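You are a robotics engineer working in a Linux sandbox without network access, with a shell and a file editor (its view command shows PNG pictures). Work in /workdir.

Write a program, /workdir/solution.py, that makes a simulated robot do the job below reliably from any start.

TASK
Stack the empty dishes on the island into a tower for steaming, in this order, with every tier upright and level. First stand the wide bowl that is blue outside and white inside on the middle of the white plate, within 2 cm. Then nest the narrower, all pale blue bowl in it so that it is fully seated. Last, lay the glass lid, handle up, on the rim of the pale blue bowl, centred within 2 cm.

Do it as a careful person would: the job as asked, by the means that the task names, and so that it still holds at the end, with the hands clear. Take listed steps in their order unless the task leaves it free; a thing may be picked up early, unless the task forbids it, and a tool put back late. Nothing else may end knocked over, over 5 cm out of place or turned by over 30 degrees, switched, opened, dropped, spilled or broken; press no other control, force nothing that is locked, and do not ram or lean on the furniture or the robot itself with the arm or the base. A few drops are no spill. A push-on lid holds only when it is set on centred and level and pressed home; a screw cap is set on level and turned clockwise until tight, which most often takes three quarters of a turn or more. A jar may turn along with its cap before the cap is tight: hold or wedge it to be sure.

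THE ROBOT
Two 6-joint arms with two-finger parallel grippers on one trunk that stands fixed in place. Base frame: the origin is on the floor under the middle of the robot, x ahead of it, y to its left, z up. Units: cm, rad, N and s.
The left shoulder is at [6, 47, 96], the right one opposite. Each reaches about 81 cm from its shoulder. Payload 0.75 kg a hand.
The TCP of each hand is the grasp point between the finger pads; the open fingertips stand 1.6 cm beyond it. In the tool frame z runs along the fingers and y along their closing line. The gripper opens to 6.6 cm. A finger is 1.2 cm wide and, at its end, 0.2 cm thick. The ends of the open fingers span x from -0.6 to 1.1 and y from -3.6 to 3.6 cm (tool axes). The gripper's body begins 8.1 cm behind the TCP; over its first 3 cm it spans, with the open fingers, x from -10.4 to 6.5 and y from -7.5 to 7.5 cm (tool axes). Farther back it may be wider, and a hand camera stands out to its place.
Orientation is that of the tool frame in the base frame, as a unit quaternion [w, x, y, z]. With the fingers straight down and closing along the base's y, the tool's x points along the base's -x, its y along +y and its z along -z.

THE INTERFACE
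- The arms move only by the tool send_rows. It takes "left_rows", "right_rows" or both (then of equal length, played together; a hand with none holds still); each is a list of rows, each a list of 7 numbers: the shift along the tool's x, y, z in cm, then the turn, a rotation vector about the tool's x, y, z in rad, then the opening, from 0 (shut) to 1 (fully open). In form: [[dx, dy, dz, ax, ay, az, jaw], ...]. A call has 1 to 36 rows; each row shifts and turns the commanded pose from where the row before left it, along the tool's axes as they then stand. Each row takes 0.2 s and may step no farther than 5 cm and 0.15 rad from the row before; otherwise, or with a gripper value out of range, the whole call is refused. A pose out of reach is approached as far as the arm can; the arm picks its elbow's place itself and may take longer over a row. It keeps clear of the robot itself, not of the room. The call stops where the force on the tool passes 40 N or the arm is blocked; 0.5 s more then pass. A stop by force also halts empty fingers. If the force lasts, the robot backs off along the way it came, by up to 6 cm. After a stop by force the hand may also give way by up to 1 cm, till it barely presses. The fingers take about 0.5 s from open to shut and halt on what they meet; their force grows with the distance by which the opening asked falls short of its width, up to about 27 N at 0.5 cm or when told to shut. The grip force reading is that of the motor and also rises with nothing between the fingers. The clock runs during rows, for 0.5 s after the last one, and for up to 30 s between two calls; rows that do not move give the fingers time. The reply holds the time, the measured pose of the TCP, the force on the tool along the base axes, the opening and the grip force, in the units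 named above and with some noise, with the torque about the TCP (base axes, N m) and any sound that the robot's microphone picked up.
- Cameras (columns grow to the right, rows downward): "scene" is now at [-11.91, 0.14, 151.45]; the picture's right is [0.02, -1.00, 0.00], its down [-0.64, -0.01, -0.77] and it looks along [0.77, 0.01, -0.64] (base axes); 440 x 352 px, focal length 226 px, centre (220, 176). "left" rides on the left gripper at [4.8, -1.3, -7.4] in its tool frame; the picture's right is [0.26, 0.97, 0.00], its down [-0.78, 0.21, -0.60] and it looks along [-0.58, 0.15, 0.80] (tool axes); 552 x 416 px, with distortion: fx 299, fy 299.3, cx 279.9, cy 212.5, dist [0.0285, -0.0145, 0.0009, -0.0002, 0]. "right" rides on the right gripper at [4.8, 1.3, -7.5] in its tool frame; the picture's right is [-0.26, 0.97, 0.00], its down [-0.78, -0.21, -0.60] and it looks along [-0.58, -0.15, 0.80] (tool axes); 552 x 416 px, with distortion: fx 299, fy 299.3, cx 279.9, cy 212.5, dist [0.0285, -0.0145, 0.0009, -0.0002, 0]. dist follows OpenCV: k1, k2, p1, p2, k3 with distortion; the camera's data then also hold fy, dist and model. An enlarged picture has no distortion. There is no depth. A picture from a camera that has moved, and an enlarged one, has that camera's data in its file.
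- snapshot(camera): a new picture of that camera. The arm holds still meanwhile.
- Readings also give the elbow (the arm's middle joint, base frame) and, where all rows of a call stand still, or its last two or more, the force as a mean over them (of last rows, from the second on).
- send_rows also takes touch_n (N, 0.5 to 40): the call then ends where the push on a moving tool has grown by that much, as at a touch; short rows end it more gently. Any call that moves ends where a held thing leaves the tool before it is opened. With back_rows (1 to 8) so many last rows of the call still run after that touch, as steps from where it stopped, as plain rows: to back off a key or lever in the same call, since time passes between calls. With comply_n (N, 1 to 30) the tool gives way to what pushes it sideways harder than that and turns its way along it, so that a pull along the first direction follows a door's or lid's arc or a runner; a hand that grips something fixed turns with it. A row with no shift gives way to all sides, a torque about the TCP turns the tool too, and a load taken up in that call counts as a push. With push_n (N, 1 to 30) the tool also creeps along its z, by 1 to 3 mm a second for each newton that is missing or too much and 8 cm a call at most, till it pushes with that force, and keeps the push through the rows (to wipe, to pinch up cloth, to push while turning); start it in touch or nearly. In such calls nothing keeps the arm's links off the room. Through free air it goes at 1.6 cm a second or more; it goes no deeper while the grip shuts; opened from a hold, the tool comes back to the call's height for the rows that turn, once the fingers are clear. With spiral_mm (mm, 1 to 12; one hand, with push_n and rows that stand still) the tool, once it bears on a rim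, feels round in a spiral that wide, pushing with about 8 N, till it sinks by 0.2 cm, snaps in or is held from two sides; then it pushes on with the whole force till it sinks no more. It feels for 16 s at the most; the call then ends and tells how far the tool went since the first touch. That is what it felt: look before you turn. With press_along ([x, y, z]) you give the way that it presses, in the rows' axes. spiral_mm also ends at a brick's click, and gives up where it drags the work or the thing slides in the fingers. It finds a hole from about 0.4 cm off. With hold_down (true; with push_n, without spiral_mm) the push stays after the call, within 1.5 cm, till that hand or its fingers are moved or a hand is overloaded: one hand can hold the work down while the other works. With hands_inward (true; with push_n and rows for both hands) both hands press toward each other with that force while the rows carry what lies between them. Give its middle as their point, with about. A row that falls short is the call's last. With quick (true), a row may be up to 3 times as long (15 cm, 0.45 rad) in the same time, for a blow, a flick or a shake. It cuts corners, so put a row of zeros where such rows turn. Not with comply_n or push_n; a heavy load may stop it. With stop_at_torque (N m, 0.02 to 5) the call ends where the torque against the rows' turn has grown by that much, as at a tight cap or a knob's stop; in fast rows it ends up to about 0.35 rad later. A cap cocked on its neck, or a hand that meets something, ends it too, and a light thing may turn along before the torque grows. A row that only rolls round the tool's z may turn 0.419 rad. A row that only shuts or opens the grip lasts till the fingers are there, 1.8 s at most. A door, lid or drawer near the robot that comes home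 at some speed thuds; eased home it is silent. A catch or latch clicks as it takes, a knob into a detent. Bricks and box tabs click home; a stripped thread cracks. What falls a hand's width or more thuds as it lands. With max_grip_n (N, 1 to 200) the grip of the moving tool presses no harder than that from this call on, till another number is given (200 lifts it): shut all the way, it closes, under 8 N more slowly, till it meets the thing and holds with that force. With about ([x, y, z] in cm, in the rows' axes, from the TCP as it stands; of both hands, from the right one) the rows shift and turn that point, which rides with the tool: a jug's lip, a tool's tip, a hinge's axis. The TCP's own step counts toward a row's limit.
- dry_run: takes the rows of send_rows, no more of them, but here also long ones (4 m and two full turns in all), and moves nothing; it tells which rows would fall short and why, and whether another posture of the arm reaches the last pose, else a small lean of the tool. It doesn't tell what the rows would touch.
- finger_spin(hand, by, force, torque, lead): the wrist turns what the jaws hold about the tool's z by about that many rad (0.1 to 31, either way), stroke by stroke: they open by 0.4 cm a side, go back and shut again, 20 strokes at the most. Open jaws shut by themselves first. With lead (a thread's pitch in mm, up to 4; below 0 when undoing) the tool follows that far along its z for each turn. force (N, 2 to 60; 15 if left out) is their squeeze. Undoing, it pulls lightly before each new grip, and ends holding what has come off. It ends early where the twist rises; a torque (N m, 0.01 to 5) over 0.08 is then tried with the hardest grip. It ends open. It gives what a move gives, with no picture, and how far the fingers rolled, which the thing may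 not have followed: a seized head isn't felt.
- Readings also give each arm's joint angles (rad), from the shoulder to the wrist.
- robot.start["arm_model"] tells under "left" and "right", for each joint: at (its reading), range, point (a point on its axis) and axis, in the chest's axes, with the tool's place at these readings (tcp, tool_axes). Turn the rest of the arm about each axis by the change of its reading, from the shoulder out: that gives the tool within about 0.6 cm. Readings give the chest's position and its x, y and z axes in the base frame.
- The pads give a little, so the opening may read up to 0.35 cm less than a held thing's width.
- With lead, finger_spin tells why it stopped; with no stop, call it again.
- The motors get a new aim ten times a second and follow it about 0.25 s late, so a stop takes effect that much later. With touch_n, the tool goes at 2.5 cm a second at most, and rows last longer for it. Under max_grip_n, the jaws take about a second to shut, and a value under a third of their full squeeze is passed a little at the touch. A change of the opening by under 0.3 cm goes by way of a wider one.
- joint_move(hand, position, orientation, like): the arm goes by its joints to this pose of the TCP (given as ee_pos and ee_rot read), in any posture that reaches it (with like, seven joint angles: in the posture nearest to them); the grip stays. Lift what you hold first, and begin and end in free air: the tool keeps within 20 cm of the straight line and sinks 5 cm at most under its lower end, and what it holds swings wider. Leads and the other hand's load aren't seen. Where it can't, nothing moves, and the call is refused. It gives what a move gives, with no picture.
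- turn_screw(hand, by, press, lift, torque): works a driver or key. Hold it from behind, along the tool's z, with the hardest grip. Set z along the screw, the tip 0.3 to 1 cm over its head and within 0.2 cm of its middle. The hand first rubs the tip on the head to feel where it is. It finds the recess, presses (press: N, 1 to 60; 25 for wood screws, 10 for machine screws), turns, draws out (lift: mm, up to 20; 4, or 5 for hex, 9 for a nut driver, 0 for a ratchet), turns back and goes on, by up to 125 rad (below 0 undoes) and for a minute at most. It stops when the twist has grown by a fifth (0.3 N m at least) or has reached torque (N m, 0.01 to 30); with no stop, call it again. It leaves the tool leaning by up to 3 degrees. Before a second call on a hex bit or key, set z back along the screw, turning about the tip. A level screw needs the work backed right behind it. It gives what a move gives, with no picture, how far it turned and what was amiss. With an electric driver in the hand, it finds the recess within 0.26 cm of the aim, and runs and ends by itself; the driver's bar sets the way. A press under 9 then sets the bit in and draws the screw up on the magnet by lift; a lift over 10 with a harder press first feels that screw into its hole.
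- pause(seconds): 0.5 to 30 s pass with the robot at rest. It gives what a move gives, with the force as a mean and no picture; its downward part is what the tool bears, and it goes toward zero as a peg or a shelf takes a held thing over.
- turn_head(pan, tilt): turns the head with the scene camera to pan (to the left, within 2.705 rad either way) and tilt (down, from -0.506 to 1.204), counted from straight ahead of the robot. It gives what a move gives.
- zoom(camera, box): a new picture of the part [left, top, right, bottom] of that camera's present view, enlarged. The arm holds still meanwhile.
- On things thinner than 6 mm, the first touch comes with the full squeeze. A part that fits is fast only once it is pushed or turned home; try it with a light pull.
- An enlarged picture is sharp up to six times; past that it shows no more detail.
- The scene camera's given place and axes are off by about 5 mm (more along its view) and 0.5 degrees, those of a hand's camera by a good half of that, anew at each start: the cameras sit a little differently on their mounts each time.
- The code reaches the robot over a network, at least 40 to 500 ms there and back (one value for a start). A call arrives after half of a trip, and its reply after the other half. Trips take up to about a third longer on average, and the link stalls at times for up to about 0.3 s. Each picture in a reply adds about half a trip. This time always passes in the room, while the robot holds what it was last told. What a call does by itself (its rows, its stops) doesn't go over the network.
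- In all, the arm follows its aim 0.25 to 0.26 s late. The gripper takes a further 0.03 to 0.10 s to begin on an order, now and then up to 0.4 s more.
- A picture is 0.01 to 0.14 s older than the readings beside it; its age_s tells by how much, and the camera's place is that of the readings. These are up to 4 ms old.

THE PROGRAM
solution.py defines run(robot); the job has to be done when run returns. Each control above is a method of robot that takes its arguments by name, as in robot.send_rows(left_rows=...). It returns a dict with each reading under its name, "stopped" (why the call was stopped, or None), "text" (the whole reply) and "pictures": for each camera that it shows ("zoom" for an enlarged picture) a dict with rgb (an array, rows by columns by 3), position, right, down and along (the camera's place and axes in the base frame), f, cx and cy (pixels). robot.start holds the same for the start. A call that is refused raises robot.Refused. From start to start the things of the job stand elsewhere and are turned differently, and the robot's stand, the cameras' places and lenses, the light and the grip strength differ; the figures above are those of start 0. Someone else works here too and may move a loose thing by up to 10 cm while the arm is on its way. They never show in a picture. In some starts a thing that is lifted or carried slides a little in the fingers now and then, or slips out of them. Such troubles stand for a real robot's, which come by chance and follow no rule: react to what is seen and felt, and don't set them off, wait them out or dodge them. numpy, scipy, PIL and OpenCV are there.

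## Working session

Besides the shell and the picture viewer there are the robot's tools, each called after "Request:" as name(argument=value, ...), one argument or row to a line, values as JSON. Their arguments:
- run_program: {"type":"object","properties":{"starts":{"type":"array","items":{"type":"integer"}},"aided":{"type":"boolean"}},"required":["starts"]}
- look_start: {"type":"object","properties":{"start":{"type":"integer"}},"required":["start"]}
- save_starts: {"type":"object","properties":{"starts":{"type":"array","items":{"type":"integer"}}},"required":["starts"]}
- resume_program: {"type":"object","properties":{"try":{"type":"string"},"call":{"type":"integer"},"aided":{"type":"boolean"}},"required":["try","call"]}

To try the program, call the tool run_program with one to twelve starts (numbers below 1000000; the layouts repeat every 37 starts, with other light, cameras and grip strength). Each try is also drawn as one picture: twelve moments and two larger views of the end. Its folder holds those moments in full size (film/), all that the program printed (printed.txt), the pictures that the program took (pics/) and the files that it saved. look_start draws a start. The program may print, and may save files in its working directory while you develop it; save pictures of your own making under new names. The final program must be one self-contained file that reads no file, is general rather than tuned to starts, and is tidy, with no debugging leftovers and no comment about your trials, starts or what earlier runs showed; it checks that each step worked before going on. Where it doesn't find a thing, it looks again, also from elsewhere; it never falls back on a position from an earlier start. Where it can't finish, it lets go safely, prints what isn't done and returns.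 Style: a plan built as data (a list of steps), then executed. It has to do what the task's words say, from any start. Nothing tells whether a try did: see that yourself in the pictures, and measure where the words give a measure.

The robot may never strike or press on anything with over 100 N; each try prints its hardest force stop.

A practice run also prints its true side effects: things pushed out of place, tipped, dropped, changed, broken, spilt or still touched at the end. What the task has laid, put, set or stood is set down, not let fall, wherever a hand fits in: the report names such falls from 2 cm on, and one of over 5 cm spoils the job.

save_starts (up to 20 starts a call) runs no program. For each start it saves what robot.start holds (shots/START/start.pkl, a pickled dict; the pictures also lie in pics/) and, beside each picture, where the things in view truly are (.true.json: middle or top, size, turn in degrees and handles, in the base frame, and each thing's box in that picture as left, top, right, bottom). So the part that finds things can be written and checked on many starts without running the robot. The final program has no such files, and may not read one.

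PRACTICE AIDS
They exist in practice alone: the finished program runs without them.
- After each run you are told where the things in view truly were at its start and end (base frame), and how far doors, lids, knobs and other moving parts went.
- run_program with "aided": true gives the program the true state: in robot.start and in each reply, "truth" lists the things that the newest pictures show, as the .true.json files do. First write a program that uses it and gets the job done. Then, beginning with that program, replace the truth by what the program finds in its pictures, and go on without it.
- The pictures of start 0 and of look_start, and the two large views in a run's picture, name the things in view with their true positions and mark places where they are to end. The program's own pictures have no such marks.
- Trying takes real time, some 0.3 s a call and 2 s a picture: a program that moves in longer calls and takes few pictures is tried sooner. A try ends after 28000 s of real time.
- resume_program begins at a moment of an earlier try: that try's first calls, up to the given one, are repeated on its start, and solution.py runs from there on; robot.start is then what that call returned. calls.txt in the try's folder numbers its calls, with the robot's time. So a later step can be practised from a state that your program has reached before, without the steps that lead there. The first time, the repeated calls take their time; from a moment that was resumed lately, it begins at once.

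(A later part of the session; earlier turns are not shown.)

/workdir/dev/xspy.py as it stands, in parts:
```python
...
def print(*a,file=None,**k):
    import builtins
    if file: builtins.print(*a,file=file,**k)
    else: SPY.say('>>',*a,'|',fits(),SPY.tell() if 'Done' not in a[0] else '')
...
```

```bash
cd /workdir; grep -n "" runs/033_start100/log.txt | sed -n 20,62p | cut -c1-200; echo; sed -n 12,26p runs/033_start108/log.txt | cut -c1-200
```

```text
20:83 79s   try_hold cere w 1.29 true-seat [-19.8  -5.5   0.3] t17 est [-20.69  -5.18   0.85] t17 slid -0.1 | C0.92/170 C0.90/164
21:86 84s   lift     cere w 1.19 true-seat [-19.4  -5.5   4.1] t1 est [-19.88  -5.28   4.41] t0 slid -0.1 sag 23 | C0.94/182
22:88 88s   bring    cere w 1.19 true-seat [-0.3  0.6  4.4] t2 est [-0.69  0.63  4.58] t2 | C0.77/90 S0.99/79
23:96 97s   press    cere w 1.19 true-seat [ 0.4 -0.1  0.2] t2 est [-0.26  0.16  1.54] t1 | C0.73/86 C0.76/86
24:97 97s   set_down cere w 1.19 true-seat [ 0.4 -0.1  0.2] t2 est [ 0.32 -0.13 -0.  ] t2 | C0.70/87
25:105 109s   let_go   cere w 6.58 true-seat [ 0.5 -0.2  0. ] t0 est [ 0.32 -0.13 -0.  ] t2 | 
26:109 109s STOCK side[0.6 0.  0. ] t0/0 cere[0.5 0.  0. ] t0/0 pale[ 0.5  0.1 -0. ] t0/0 sauc[ 0.4 -0.1  0. ] t0/0 | S0.98/84 C0.98/207 P0.91/255 L0.74/245
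27:109 109s >> Done: stand the wide bowl on the plate |  
28:111 109s ASIDE [44.   8.  91.4] 9.047453704522503
29:115 118s >> pale blue bowl: it has been moved | P0.82/257 side[65.   2.9 91.4]t0 cere[65.5  2.7 92. ]t0 pale[54.8  20.   91.45]t0 sauc[ 74.  -17.1  91.4]t0
30:121 126s   let_go   pale w 6.58 true-seat [-13.3  14.9  -1.4] t0 est [-7.54 20.23 -1.45] t0 | 
31:128 126s STOCK side[0.6 0.  0. ] t0/0 cere[0.5 0.  0. ] t0/0 sauc[ 0.4 -0.1  0. ] t0/0 pale[ 0.4  0.1 -0. ] t0/0 | S0.98/84 C0.99/207 P0.18/263 P0.51/214 L0.73/245 P0.92/283
32:130 126s ASIDE [44.   8.  91.4] 8.823712963032628
33:134 135s   align    pale left cost 8.6 lean -55 bend 0.89>0.53/L45>52 bias [-0.3  0.2  0.3  0.7 -1.2  2.3] | P0.90/281 P0.94/263
34:150 152s >> pale blue bowl: the fingers have no proper hold of it | P0.82/272 P0.77/245 side[65.   2.9 91.4]t0 cere[65.5  2.7 92. ]t0 pale[52.4  17.4  92.25]t23 sauc[ 74.  -17.1  91.4]t0
35:159 164s   press    pale w 1.03 true-seat [-0.54 -0.24  0.05] t1 est [-0.29  0.05  1.55] t0 | P0.87/224 P0.85/224
36:160 164s   set_down pale w 1.03 true-seat [-0.54 -0.24  0.05] t1 est [-0.08 -0.11 -0.  ] t1 | P0.81/243
37:160 164s   put_back pale w 1.03 true-seat [-0.54 -0.24  0.05] t1 est [-0.08 -0.11 -0.  ] t1 | 
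38:168 176s   let_go   pale w 6.61 true-seat [-0.64 -0.14  0.05] t0 est [-0.08 -0.11 -0.  ] t1 | 
39:172 176s STOCK side[0.6 0.  0. ] t0/0 cere[0.5 0.  0. ] t0/0 sauc[ 0.4 -0.1  0. ] t0/0 pale[ 0.4  0.  -0. ] t0/0 | S0.96/84 C0.98/207 P0.89/283 L0.73/245
40:174 176s ASIDE [44.   8.  91.4] 8.745761264901155
41:178 184s   align    pale left cost 8.5 lean -55 bend 0.88>0.53/L45>52 bias [-0.3  0.3  0.4  0.7 -1.3  2.4] | P0.90/281 P0.90/261
42:194 201s >> pale blue bowl: the fingers have no proper hold of it | P0.84/275 P0.72/247 side[65.   2.9 91.4]t0 cere[65.5  2.7 92. ]t0 pale[52.4  17.6  92.35]t27 sauc[ 74.  -17.1  91.4]t0
43:205 216s   press    pale w 0.77 true-seat [-0.19 -0.32  0.15] t2 est [-0.14  0.06  1.59] t0 | P0.80/234 P0.80/233
44:206 216s   set_down pale w 0.77 true-seat [-0.19 -0.32  0.15] t2 est [ 0.14  0.02 -0.  ] t1 | P0.77/248
45:206 216s   put_back pale w 0.77 true-seat [-0.19 -0.32  0.15] t2 est [ 0.14  0.02 -0.  ] t1 | 
46:214 228s   let_go   pale w 6.59 true-seat [-0.29 -0.32  0.05] t0 est [ 0.14  0.02 -0.  ] t1 | 
47:218 228s STOCK side[0.6 0.  0. ] t0/0 cere[0.5 0.  0. ] t0/0 sauc[ 0.4 -0.1  0. ] t0/0 pale[ 0.4  0.1 -0. ] t0/0 | S0.98/84 C0.99/207 P0.90/282 L0.73/245
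48:220 228s ASIDE [44.   8.  91.4] 8.832098272588901
49:224 237s   align    pale left cost 8.6 lean -55 bend 0.86>0.53/L45>52 bias [-0.3  0.3  0.4  0.7 -1.3  2.4] | P0.87/279 P0.94/260
50:240 253s >> pale blue bowl: the fingers have no proper hold of it | P0.82/279 P0.75/246 side[65.   2.9 91.4]t0 cere[65.5  2.7 92. ]t0 pale[53.   18.   92.35]t26 sauc[ 74.  -17.1  91.4]t0
51:249 266s   press    pale w 0.92 true-seat [-0.23 -0.33  0.05] t2 est [-0.38  0.14  1.54] t0 | P0.86/221 P0.81/222
52:250 266s   set_down pale w 0.92 true-seat [-0.23 -0.33  0.05] t2 est [ 0.22 -0.12 -0.  ] t1 | P0.80/244
53:250 266s   put_back pale w 0.92 true-seat [-0.23 -0.33  0.05] t2 est [ 0.22 -0.12 -0.  ] t1 | 
54:258 279s   let_go   pale w 6.59 true-seat [-0.43 -0.13  0.05] t0 est [ 0.22 -0.12 -0.  ] t1 | 
55:262 279s STOCK side[0.6 0.  0. ] t0/0 cere[0.5 0.  0. ] t0/0 sauc[ 0.4 -0.1  0. ] t0/0 pale[ 0.4  0.1 -0. ] t0/0 | S0.98/84 C0.99/207 P0.89/281 L0.73/245
56:264 279s ASIDE [44.   8.  91.4] 8.846697233641958
57:268 288s   align    pale left cost 8.6 lean -55 bend 0.85>0.53/L45>52 bias [-0.3  0.3  0.4  0.7 -1.3  2.4] | P0.89/280 P0.95/260
58:284 305s >> pale blue bowl: the fingers have no proper hold of it | P0.83/266 P0.77/244 side[65.   2.9 91.4]t0 cere[65.5  2.7 92. ]t0 pale[53.1  17.6  92.35]t31 sauc[ 74.  -17.1  91.4]t0
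59:295 321s   press    pale w 0.73 true-seat [-0.24 -0.27  0.15] t2 est [-0.41  0.16  1.52] t0 | P0.80/231 P0.79/232
60:296 321s   set_down pale w 0.73 true-seat [-0.24 -0.27  0.15] t2 est [ 0.09  0.01 -0.  ] t1 | P0.80/247
61:296 321s   put_back pale w 0.73 true-seat [-0.24 -0.27  0.15] t2 est [ 0.09  0.01 -0.  ] t1 | 
62:304 333s   let_go   pale w 6.53 true-seat [-0.24 -0.47  0.05] t0 est [ 0.09  0.01 -0.  ] t1 | 

47 47s   press    cere w 1.11 true-seat [0.1 0.2 0.1] t2 est [-0.24 -0.26  1.53] t0 | C0.94/214
48 47s   set_down cere w 1.11 true-seat [0.1 0.2 0.2] t2 est [ 0.28  0.28 -0.  ] t1 | C0.96/213
56 58s   let_go   cere w 6.61 true-seat [0.2 0.3 0. ] t0 est [ 0.28  0.28 -0.  ] t1 | 
60 58s STOCK side[ 0.5 -0.2  0. ] t0/0 cere[ 0.4 -0.1  0. ] t0/0 pale[ 0.  -0.3 -0. ] t0/0 sauc[ 1.  -0.1  0. ] t0/0 | S0.96/102 C0.99/252 P0.92/305 L0.85/292
60 58s >> Done: stand the wide bowl on the plate |  
64 63s   align    pale left cost 1.7 lean -25 bend 0.96>0.82/L39>45 bias [ 0.1  0.   0.  -0.1 -0.4 -0.2] | P0.83/265 P0.93/299
76 77s   take     pale w 0.49 moved [-0.2 -0.6  0.2] t4 | P0.87/303 P0.74/279
76 77s   draw_in  pale w 0.49 true-seat [-7.4 19.1 -1.2] t4 est [-7.6  19.5  -1.45] t0 drawn 0.6 | 
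78 79s   try_hold pale w 0.44 true-seat [-7.5 19.3  1.1] t3 est [-7.69 19.17  0.93] t2 slid 1.0 | P0.76/279
79 82s >> pale blue bowl: it slipped out of the fingers |  side[53.2  5.  91.4]t0 cere[53.4  5.3 92. ]t0 pale[44.6  24.1  91.95]t74 sauc[ 67.8 -20.7  91.4]t0
80 82s   STOP let_go_pale stopped in row 1 (left hand): the held thing left the tool; the commanded pose is now the measured one
87 93s   let_go   pale w 6.57 true-seat [-9.1 17.9 -0.9] t74 est [-7.69 19.17  0.93] t2 | 
94 93s STOCK side[ 0.5 -0.2  0. ] t0/0 cere[ 0.4 -0.1  0. ] t0/0 sauc[ 1.  -0.1  0. ] t0/0 pale[-1.1 -0.7 -2. ] t19/74 | S0.97/103 C0.98/252 P0.54/339 P0.24/294 L0.83/292 P0.65/343 P0.73/339
108 108s >> pale blue bowl: the hand's camera does not see it | P0.65/352 P0.24/292 P0.70/352 P0.23/267 P0.69/352 P0.32/265 side[53.2  5.  91.4]t0 cere[53.4  5.3 92. ]t0 pale[44.3  23.2  91.95]t74 sau
114 116s   let_go   pale w 6.57 true-seat [-9.1 17.9 -0.9] t74 est [-11.86  16.72  -3.14] t19 | 
```

View /workdir/runs/033_start108/film.png

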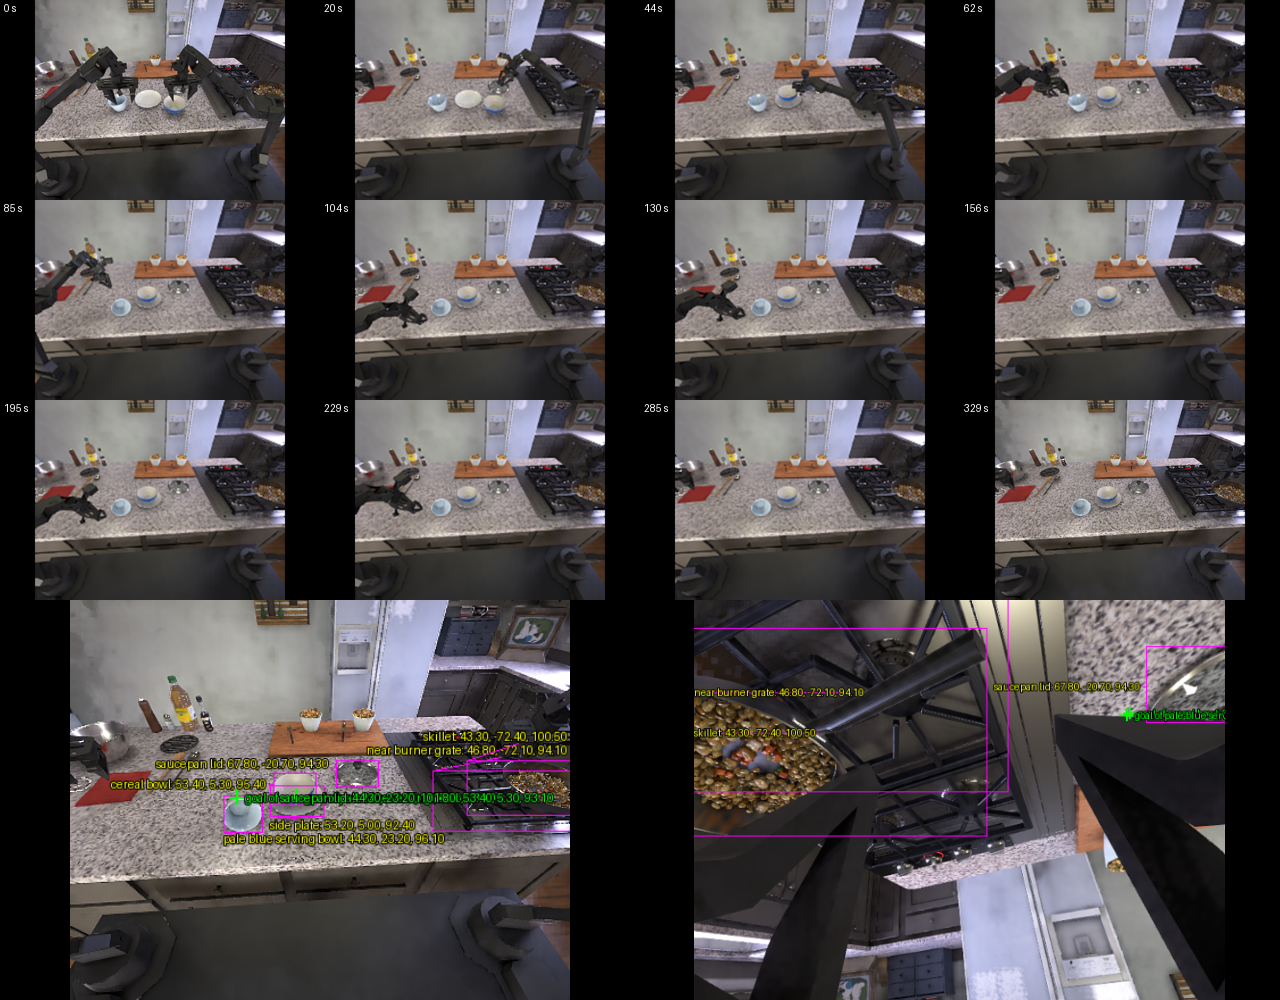

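```bash
cd /workdir/dev; cat > t_sag.py <<'EOF'
import sys,glob,re,collections
D=collections.defaultdict(list)
for d in sorted(sum([glob.glob('/workdir/runs/'+g) for g in sys.argv[1:]],[])):
    try: L=open(d+'/log.txt').read().split('\n')
    except Exception: continue
    for l in L:
        w=l.split()
        if len(w)<4: continue
        if w[2]=='align': lean=abs(int(w[8])); dish=w[3]; tw='?'
        elif w[2]=='take': tw=w[5]
        elif w[2]=='lift' and dish!='sauc': D[dish,lean].append('%s/%s'%(re.search(r'sag (\S+)',l)[1],tw[:3]))
for k in sorted(D): print(k,' '.join(D[k]))
EOF
python3 t_sag.py '03[1-3]*' '018*'; cat t_plan.py | head -40
```

```text
('cere', 0) 1/1.0 3/0.9 4/1.0 4/1.0 4/0.9 1/1.0 6/1.0 6/0.9 5/0.9
('cere', 5) 3/1.1 5/1.0 6/1.0 3/0.9 2/1.1 5/1.0 3/1.0 7/1.0 8/0.9 4/1.1 4/1.0
('cere', 10) 3/1.0 2/1.0 5/1.0
('cere', 25) 9/1.1 3/1.0 7/1.1
('cere', 30) 4/1.0 6/1.0 13/1.2
('cere', 35) 10/1.1 7/1.1
('cere', 40) 7/1.0 10/1.2 6/1.1
('cere', 45) 12/1.2 15/1.2 15/1.3 12/1.2 14/1.3 20/1.3
('cere', 50) 2/1.4
('cere', 55) 16/1.5 2/1.5 25/1.4 23/1.5 1/1.4 23/1.5 23/1.5 4/1.5
('pale', 0) 5/0.3 4/0.4 2/0.4 3/0.4 2/0.3 2/0.3
('pale', 5) 2/0.4
('pale', 10) 4/0.3 4/0.4
('pale', 15) 2/0.3
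('pale', 20) 3/0.3 1/0.5
('pale', 25) 2/0.4 19/1.3 1/0.5 4/0.4
('pale', 30) 3/0.4
('pale', 35) 2/0.5 1/0.5 1/0.4
('pale', 40) 3/0.5 4/0.4
('pale', 45) 2/0.7
('pale', 50) 10/0.7 4/0.7 9/0.9
('pale', 55) 3/1.2 3/1.2 4/1.2 3/1.2 4/1.2 10/1.1 3/1.2 4/1.2 5/1.1 3/1.2 2/1.3 2/1.2 18/1.5 2/1.3 5/1.2 21/1.5 21/1.5 25/1.5 17/1.5 23/1.4 7/1.1 2/1.3
('pale', 60) 3/1.5
from vlib import *
for s in range(37):
    T={}
    for c in ['scene','left','right']:
        for t in json.load(open(f'../shots/{s}/pics/000_{c}.true.json'))['things']: T[t['name']]=t
    rb=types.SimpleNamespace(start=pickle.load(open(f'../shots/{s}/start.pkl','rb')))
    k=Kitchen(rb); k.where={d:upright([*T[n]['centre'][:2],COUNTER_Z]) for d,n in TRUE.items()}
    o=[];t0=time.time()
    for d,base in BASES.items():
        end=k.resting(d,k.where[base].p); c=k.plan(d,k.where[d],end)
        if c: o.append('%s %.1f lean%3.0f b%.2f>%.2f L%.1f>%.1f'%(c.arm.side[0],c.cost,np.degrees(np.arcsin(c.grip.R[1,2])),-c.arm.joints(c.start@c.grip)[2],-c.arm.joints(c.end@c.grip)[2],c.arm.lever(c.start@c.grip,c.start.p),c.arm.lever(c.end@c.grip,c.end.p)))
        else: o.append('NONE')
        k.where[d]=end
    print(s,' | '.join(o),'%.1f'%(time.time()-t0))
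```

```bash
cd /workdir/dev; cat vlib.py | head -20; python3 t_plan.py | cut -d'|' -f1,2 | awk '{print}' | grep -E "lean-?[ ]?(4[05]|5[05]|60)|NONE"; cat xstart.py; cat x18.py | head -40
```

```text
import sys,glob,pickle,re,time,types,json
from sheet import load, sheet
exec(''.join(open('/workdir/dev/'+f).read() for f in ['p1_geom.py','p2_dishes.py','p5_fit.py','p6_search.py','p3_arm.py','p4_plan.py','p7_task.py']))
np.set_printoptions(precision=2,suppress=True,linewidth=200)
TRUE = {PLATE:'side plate', WIDE:'cereal bowl', PALE:'pale blue serving bowl', LID:'saucepan lid'}
KEY = {v[:4]:k for k,v in TRUE.items()}
RB=types.SimpleNamespace(start=pickle.load(open('/workdir/shots/0/start.pkl','rb')))
ARMS={s:Arm(RB,s) for s in ('left','right')}
def V(e): return View(e['pic'],camera_pose(e['pic']))
def tfoot(e,d): return np.array(e['T'][TRUE[d]]['centre'],float)-d.height/2*UP
def armat(e,side):
    a=ARMS[side]; a.reading=e['r']; return a
def draw(view,dish,pose,im=None,col=(255,0,0),scale=2,balls=None,others=()):
    if im is None: im=cv2.resize(view.rgb.astype(np.uint8),None,fx=scale,fy=scale,interpolation=cv2.INTER_CUBIC)
    P,_=edges(view,dish,pose)
    seen=np.ones(len(P),bool)
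    if balls is not None and len(P): seen&=~hidden(P,view.eye,*balls)
    for o,op in others: seen&=~walled_off(P,view.eye,o.shells,op)
    for u in view.pixels(P[seen]): cv2.circle(im,tuple(int(x*16) for x in (u+.5)*scale-.5),24,col,-1,cv2.LINE_AA,4)
    return im
0 NONE | l 6.1 lean-55 b1.45>0.69 L39.1>50.8 
1 l 6.1 lean-55 b0.70>0.91 L51.6>49.3 | l 4.4 lean-50 b1.65>0.76 L33.8>49.3 
6 r 0.7 lean 20 b2.07>0.85 L17.9>45.1 | r 2.7 lean 40 b0.78>0.89 L48.0>45.5 
11 l 4.3 lean-50 b0.72>0.97 L50.9>46.1 | l 1.4 lean-20 b1.56>0.83 L30.6>44.1 
15 l 6.7 lean-55 b0.61>0.89 L52.5>46.8 | l 1.2 lean-15 b1.48>0.80 L31.6>43.7 
16 l 3.0 lean-45 b0.77>0.82 L49.7>47.4 | l 1.6 lean-25 b1.63>0.81 L30.2>45.0 
19 r 1.0 lean 25 b2.05>0.86 L20.5>45.9 | l 3.0 lean-45 b1.77>0.83 L30.4>47.9 
20 r 0.5 lean  0 b2.10>0.89 L14.7>43.0 | r 3.1 lean 40 b0.76>1.21 L48.4>41.1 
21 l 8.5 lean 55 b0.56>0.91 L52.9>48.7 | l 4.2 lean-50 b1.64>0.77 L34.0>49.2 
22 r 0.5 lean  0 b1.88>0.92 L20.5>42.1 | r 2.7 lean 40 b0.81>1.23 L47.5>40.1 
26 NONE | l 7.3 lean-55 b1.45>0.61 L39.2>51.6 
33 r 0.5 lean  5 b1.76>0.86 L25.7>43.7 | l 2.7 lean-40 b1.73>0.80 L30.7>47.4 
34 r 1.9 lean 40 b1.66>0.82 L33.0>48.4 | l 1.5 lean-20 b1.65>0.78 L28.9>44.8 
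36 l 2.5 lean-45 b0.88>0.82 L48.6>48.3 | l 2.3 lean-35 b1.59>0.79 L33.1>46.8 

START={'stopped': None, 't': 0.0, 'left_ee_pos': [26.99, 10.8, 116.87], 'left_ee_rot': [-0.003, 0.0, 1.0, 0.005], 'left_ft_force': [-1.0, -0.3, 0.4], 'left_moment': [0.0, 0.02, 0.01], 'left_width': 6.59, 'left_grasp_force': 0.1, 'left_joint angles': [1.045, 0.353, 0.0, 0.705, 0.0, 2.096, 1.044], 'left_elbow': [14.2, 33.26, 122.01], 'right_ee_pos': [26.86, -11.01, 116.83], 'right_ee_rot': [-0.003, -0.001, 1.0, -0.005], 'right_ft_force': [0.1, 0.6, 0.5], 'right_moment': [-0.02, -0.03, -0.06], 'right_width': 6.61, 'right_grasp_force': 0.1, 'right_joint angles': [1.045, 0.339, 0.0, 0.73, 0.0, 2.087, 1.044], 'right_elbow': [13.95, -33.57, 122.3], 'chest position': [-0.01, -0.0, 96.0], 'chest axes': [[1.0, -0.0002, 0.0], [0.0002, 1.0, 0.0], [0.0, 0.0, 1.0]], 'head pan, tilt': [-0.016, 0.593], 'arm_model': {'left': {'at': [1.04563, 0.35221, 0.0, 0.70511, 0.00035, 2.09579, 1.04458], 'range': [[-3.05433, 3.05433], [-1.81514, 1.22173], [0.0, 0.0], [0.03491, 3.10669], [-3.05433, 3.05433], [-1.8326, 2.19911], [-3.05433, 3.05433]], 'point': [[6.0, 47.0, -4.8], [6.0, 47.0, 0.0], [6.0, 47.0, 0.0], [13.99, 33.21, 26.1], [22.73, 18.14, 35.93], [27.09, 10.6, 40.84], [27.03, 10.7, 30.37]], 'axis': [[0.0, 0.0, -1.0], [0.8652, 0.5014, 0.0], [0.0, 0.0, 0.0], [0.8652, 0.5014, 0.0], [-0.4367, 0.7536, -0.4913], [0.8653, 0.5013, -0.0003], [0.006, -0.0098, 0.9999]], 'slides': [False, False, False, False, False, False, False], 'tcp': [26.98, 10.8, 20.87], 'tool_axes': [[-1.0, 0.0004, 0.0052], [0.0004, 1.0, 0.0098], [-0.0052, 0.0098, -0.9999]]}, 'right': {'at': [1.04598, 0.3379, 0.0, 0.72972, 0.0007, 2.08672, 1.04336], 'range': [[-3.05433, 3.05433], [-1.81514, 1.22173], [0.0, 0.0], [0.03491, 3.10669], [-3.05433, 3.05433],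 [-1.8326, 2.19911], [-3.05433, 3.05433]], 'point': [[6.0, -47.0, -4.81], [6.0, -47.0, 0.0], [6.0, -47.0, 0.0], [13.8, -33.53, 26.33], [22.58, -18.37, 35.97], [26.96, -10.79, 40.8], [26.89, -10.9, 30.32]], 'axis': [[0.0, 0.0, 1.0], [-0.8654, 0.501, 0.0], [0.0, 0.0, 0.0], [-0.8654, 0.501, 0.0], [0.4389, 0.7582, 0.4822], [-0.8656, 0.5007, 0.0007], [-0.0069, -0.0107, -0.9999]], 'slides': [False, False, False, False, False, False, False], 'tcp': [26.83, -11.0, 20.82], 'tool_axes': [[-1.0, -0.0022, 0.0062], [-0.0023, 0.9999, -0.0107], [-0.0061, -0.0107, -0.9999]]}}, 'pictures': {'left': {'position': [22.21, 9.5, 124.43], 'right': [-0.255, 0.9669, 0.0097], 'down': [0.7784, 0.1993, 0.5954], 'along': [0.5737, 0.1593, -0.8034], 'f': 299.0, 'cx': 279.9, 'cy': 212.5, 'fy': 299.3, 'dist': [0.0285, -0.0145, 0.0009, -0.0002, 0.0], 'model': 'radial', 'age_s': 0.021}}}

import pickle, types
np.set_printoptions(precision=2, suppress=True, linewidth=200)
def run(robot):
    out=open('log.txt','w')
    arm=Arm(types.SimpleNamespace(start=START),'left'); arm.reading=robot.start; arm.opening=0; arm.robot=robot
    def tq():
        f=np.array(arm.reading['left_ft_force']); q=arm.angles; y=heading(q[0]+np.pi/2)
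        return np.array([np.cross(arm.wrist(arm.pose)/100,f)@y, np.cross(arm.fore/100*heading(q[0],q[1]+q[2]),f)@y, np.linalg.norm(f)])
    cmd=[arm.angles.copy()]; q0=arm.angles.copy()
    def go(steps,tag,show=True):
        aims=[cmd[0]]
        for s,e in steps: aims.append(aims[-1]+np.radians([0,s,e,0,0,0]))
        poses=arm.forward(np.array(aims)); rows=[]
        for i in range(1,len(aims)):
            st=poses[i-1].inverse()@poses[i]; rows.append(np.r_[st.p,turn_vector(st.R)])
        ok=arm.send(rows); cmd[0]=aims[-1] if ok else arm.angles.copy()
        if show: print(tag.ljust(8),steps if len(steps)<3 else len(steps),'ok  ' if ok else 'STOP','dq',np.degrees(arm.angles-q0)[1:5],'cmd',np.degrees(cmd[0]-q0)[1:3],'tau,|F|',tq(),arm.reading['left_ft_force'],arm.reading['left_moment'],'z',arm.pose.p[2].round(1),[t['centre'][2] for t in arm.reading.get('truth') or [] if t['name']=='cereal bowl'],file=out,flush=True)
        return ok
    arm.opening=5.4; go([(0,0)]*4,'open')
    for s,e in [(0.7,0.2)]*7+[(-0.7,-0.2)]*7: go([(s,e)],'empty')
    arm.opening=0; go([(0,0)]*4,'shut')
    go([(2,2)],'pre')
    for s,e in [(0.7,0.7)]*9: go([(s,e)],'load')
```

```bash
cd /workdir/dev; cat show.py sheet.py; python3 - <<'EOF'
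import glob,re,collections
D=collections.defaultdict(list)
for d in sorted(glob.glob('/workdir/runs/03[1-3]*')):
    try: L=open(d+'/log.txt').read().split('\n')
    except Exception: continue
    for l in L:
        w=l.split()
        if len(w)>4 and w[2]=='try_hold': D[w[3]].append(float(re.search(r'slid (\S+)',l)[1]))
for k in D: print(k,sorted(D[k]))
EOF
grep -h SLID ../runs/033_start1*/log.txt | cut -c1-100 | head -40
```

```text
from vlib import *
d=glob.glob('../runs/'+sys.argv[1])[0]; lo,hi=int(sys.argv[2]),int(sys.argv[3]); cols=int(sys.argv[4]); w=int(sys.argv[5]) if len(sys.argv)>5 else 400
ims=[];labs=[]
for e in load(d):
    if lo<=e['n']<=hi:
        im=None; lab=''; best={}
        for f in e.get('fits',[]):
            if f[0] not in best or f[3]>best[f[0]][3]: best[f[0]]=f
        for k,p,R,sup,cnt,eye,axes in best.values():
            v=View(e['pic'],Pose(eye,axes.T)); im=draw(v,KEY[k],Pose(p,R),im,scale=1); T=e['T'].get(TRUE[KEY[k]],{})
            lab+=' %s %.2f t%.0f/%s'%(k,sup,np.degrees(Pose(p,R).tilt),T.get('tilt'))
            if T: print(e['n'],k,'%.2f'%sup,'est-true',Pose(p,R).above(KEY[k].height/2)-T['centre'],'tilt %.0f/%s'%(np.degrees(Pose(p,R).tilt),T.get('tilt')))
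        ims.append(e['pic']['rgb'] if im is None else im); labs.append(f"{e['n']} {e['tag']}{lab}")
sheet(ims,cols,size=(w,int(w*.78)),labels=labs)
import pickle,sys,numpy as np,cv2,re,glob
def load(d):
    L=pickle.load(open(d+'/log.pkl','rb'))
    for e in L:
        if e['pic']['rgb'].ndim<3: e['pic']['rgb']=cv2.imdecode(e['pic']['rgb'],cv2.IMREAD_COLOR)
        e['run']=d.split('/')[-1]
    return L
def sheet(ims, cols, out='/workdir/pics/z.png', size=(390,300), labels=None):
    ims=[cv2.resize(i,size,interpolation=cv2.INTER_AREA).copy() for i in ims]
    if labels:
        for i,l in zip(ims,labels): cv2.putText(i,l,(4,14),0,0.45,(0,0,0),3,cv2.LINE_AA); cv2.putText(i,l,(4,14),0,0.45,(255,255,0),1,cv2.LINE_AA)
    while len(ims)%cols: ims.append(np.zeros_like(ims[0]))
    cv2.imwrite(out,np.vstack([np.hstack(ims[i:i+cols]) for i in range(0,len(ims),cols)])[...,::-1])
if __name__=='__main__':
    L=[e for d in sorted(glob.glob(sys.argv[1])) for e in load(d) if re.search(sys.argv[2],e['tag'])]
    w=int(sys.argv[4]) if len(sys.argv)>4 else 390
    sheet([e['pic']['rgb'] for e in L],int(sys.argv[3]),size=(w,int(w*.78)),labels=[f"{e['run'][4:]} {e['n']} {e['tag']}" for e in L])
cere [-0.4, -0.2, -0.2, -0.1, -0.1, -0.1, -0.1, -0.1, -0.1, -0.1, -0.0, -0.0, 0.0, 0.0, -0.0, -0.0, 0.0, 0.1, 0.1, 0.1, 0.1, 0.1, 0.2, 0.2, 0.3, 0.3, 0.3, 0.3, 0.3, 0.4, 0.4, 0.4, 0.4, 0.4, 0.4, 0.5, 0.7, 0.8, 0.9]
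pale [-1.3, -1.1, -0.6, -0.5, -0.5, -0.4, -0.4, -0.3, -0.3, -0.3, -0.2, -0.2, -0.1, -0.1, -0.1, -0.1, -0.1, -0.0, 0.0, 0.0, -0.0, 0.0, 0.1, 0.1, 0.2, 0.2, 0.2, 0.2, 0.3, 0.3, 0.4, 0.4, 0.4, 0.6, 0.6, 0.8, 0.9, 1.0]
sauc [-0.3, -0.1, -0.1, -0.1, 0.0, -0.0, 0.0, -0.0, 0.0, -0.0, -0.0, 0.1, 0.1, 0.1, 0.1, 0.1, 0.1, 0.2, 0.2, 0.2, 0.2, 0.2, 0.2, 0.2, 0.2, 0.2, 0.3, 0.3, 0.3, 0.3, 0.3, 0.3, 0.4, 0.4, 0.4, 0.4, 0.4, 0.4, 0.4, 0.5, 0.5]
39 49s   SLID bring_cere [-1.4  0.   0. ] h 3.7 t 1 w 0.94 since 9.5s
37 39s   SLID bring_cere [ 1.  -0.4 -0.2] h 3.8 t 3 w 1.11 since 7.8s
132 188s   SLID bring_sauc [-0.7 -1.1  0.6] h 3.0 t 3 w 3.75 since 10.8s
97 140s   SLID bring_cere [ 0.6  1.2 -0.2] h 4.8 t 2 w 1.0 since 7.0s
140 204s   SLID bring_pale [ 1.3  0.9 -0.9] h 9.5 t 2 w 0.49 since 8.5s
189 276s   SLID bring_sauc [-0.9  1.4  0.7] h 5.9 t 1 w 3.7 since 9.2s
234 345s   SLID bring_sauc [ 0.6  0.5 -0.5] h 13.2 t 1 w 3.86 since 7.4s
167 203s   SLID lift_pale [-0.8 -0.5  0.6] h 0.0 t 0 w 0.03 since 3.6s
201 250s   SLID bring_pale [-1.4  0.4  1.8] h 10.3 t 15 w 0.73 since 7.0s
268 330s   SLID try_hold_sauc [ 0.9 -0.1  0.6] h 2.7 t 6 w 4.17 since 3.0s
347 435s   SLID lift_sauc [ 1.9 -0.2  1.7] h -0.0 t 0 w 0.0 since 4.6s
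102 127s   SLID bring_cere [-0.6 -0.6 -0.5] h 5.3 t 1 w 1.18 since 5.8s
152 199s   SLID bring_pale [ 0.6 -1.3 -0.8] h 11.0 t 7 w 1.24 since 8.8s
293 393s   SLID bring_sauc [ 0.1 -0.7 -0.4] h 13.6 t 1 w 3.6 since 8.5s
36 41s   SLID bring_cere [ 0.4  0.7 -0.1] h 4.6 t 1 w 1.08 since 8.0s
45 46s   SLID bring_cere [-0.9  0.4  0.4] h 5.6 t 1 w 1.05 since 7.8s
93 102s   SLID bring_pale [ 2.5 -0.2  0.2] h 8.9 t 2 w 0.41 since 8.0s
137 158s   SLID bring_sauc [-0.4  1.8  1.7] h 3.0 t 5 w 3.39 since 9.0s
179 214s   SLID bring_sauc [ 0.6 -0.3 -0.5] h 12.8 t 2 w 3.72 since 7.3s
36 44s   SLID bring_cere [-0.9  0.2 -0.2] h 5.7 t 1 w 1.02 since 8.3s
77 99s   SLID bring_pale [ 0.4 -0.8  0.2] h 9.7 t 1 w 0.41 since 8.6s
120 160s   SLID bring_sauc [-0.5 -0.5  0.5] h 13.1 t 3 w 3.65 since 9.3s
40 46s   SLID bring_cere [ 1.9  0.8 -0.6] h 4.3 t 1 w 0.97 since 6.9s
85 102s   SLID bring_pale [0.1 1.4 0.2] h 9.4 t 2 w 0.35 since 8.2s
126 155s   SLID bring_sauc [-0.   0.6 -0.6] h 13.0 t 6 w 3.56 since 8.0s
```

```bash
cd /workdir/dev; python3 show.py 033_start108 68 97 4 330
```

```text
69 pale 0.87 est-true [ 0.02 -0.28 -0.05] tilt 0/0
72 pale 0.74 est-true [ 0.03 -0.26 -0.05] tilt 0/0
78 pale 0.76 est-true [ 0.24 -0.19 -0.17] tilt 2/3
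88 side 0.97 est-true [ 0.52 -0.17 -0.  ] tilt 0/0
89 cere 0.98 est-true [ 0.44 -0.1  -0.  ] tilt 1/0
90 pale 0.54 est-true [-4.59 -2.16 -0.57] tilt 6/74
91 sauc 0.83 est-true [ 0.97 -0.11 -0.  ] tilt 1/0
94 pale 0.73 est-true [-2.31 -1.23 -2.24] tilt 19/74
```

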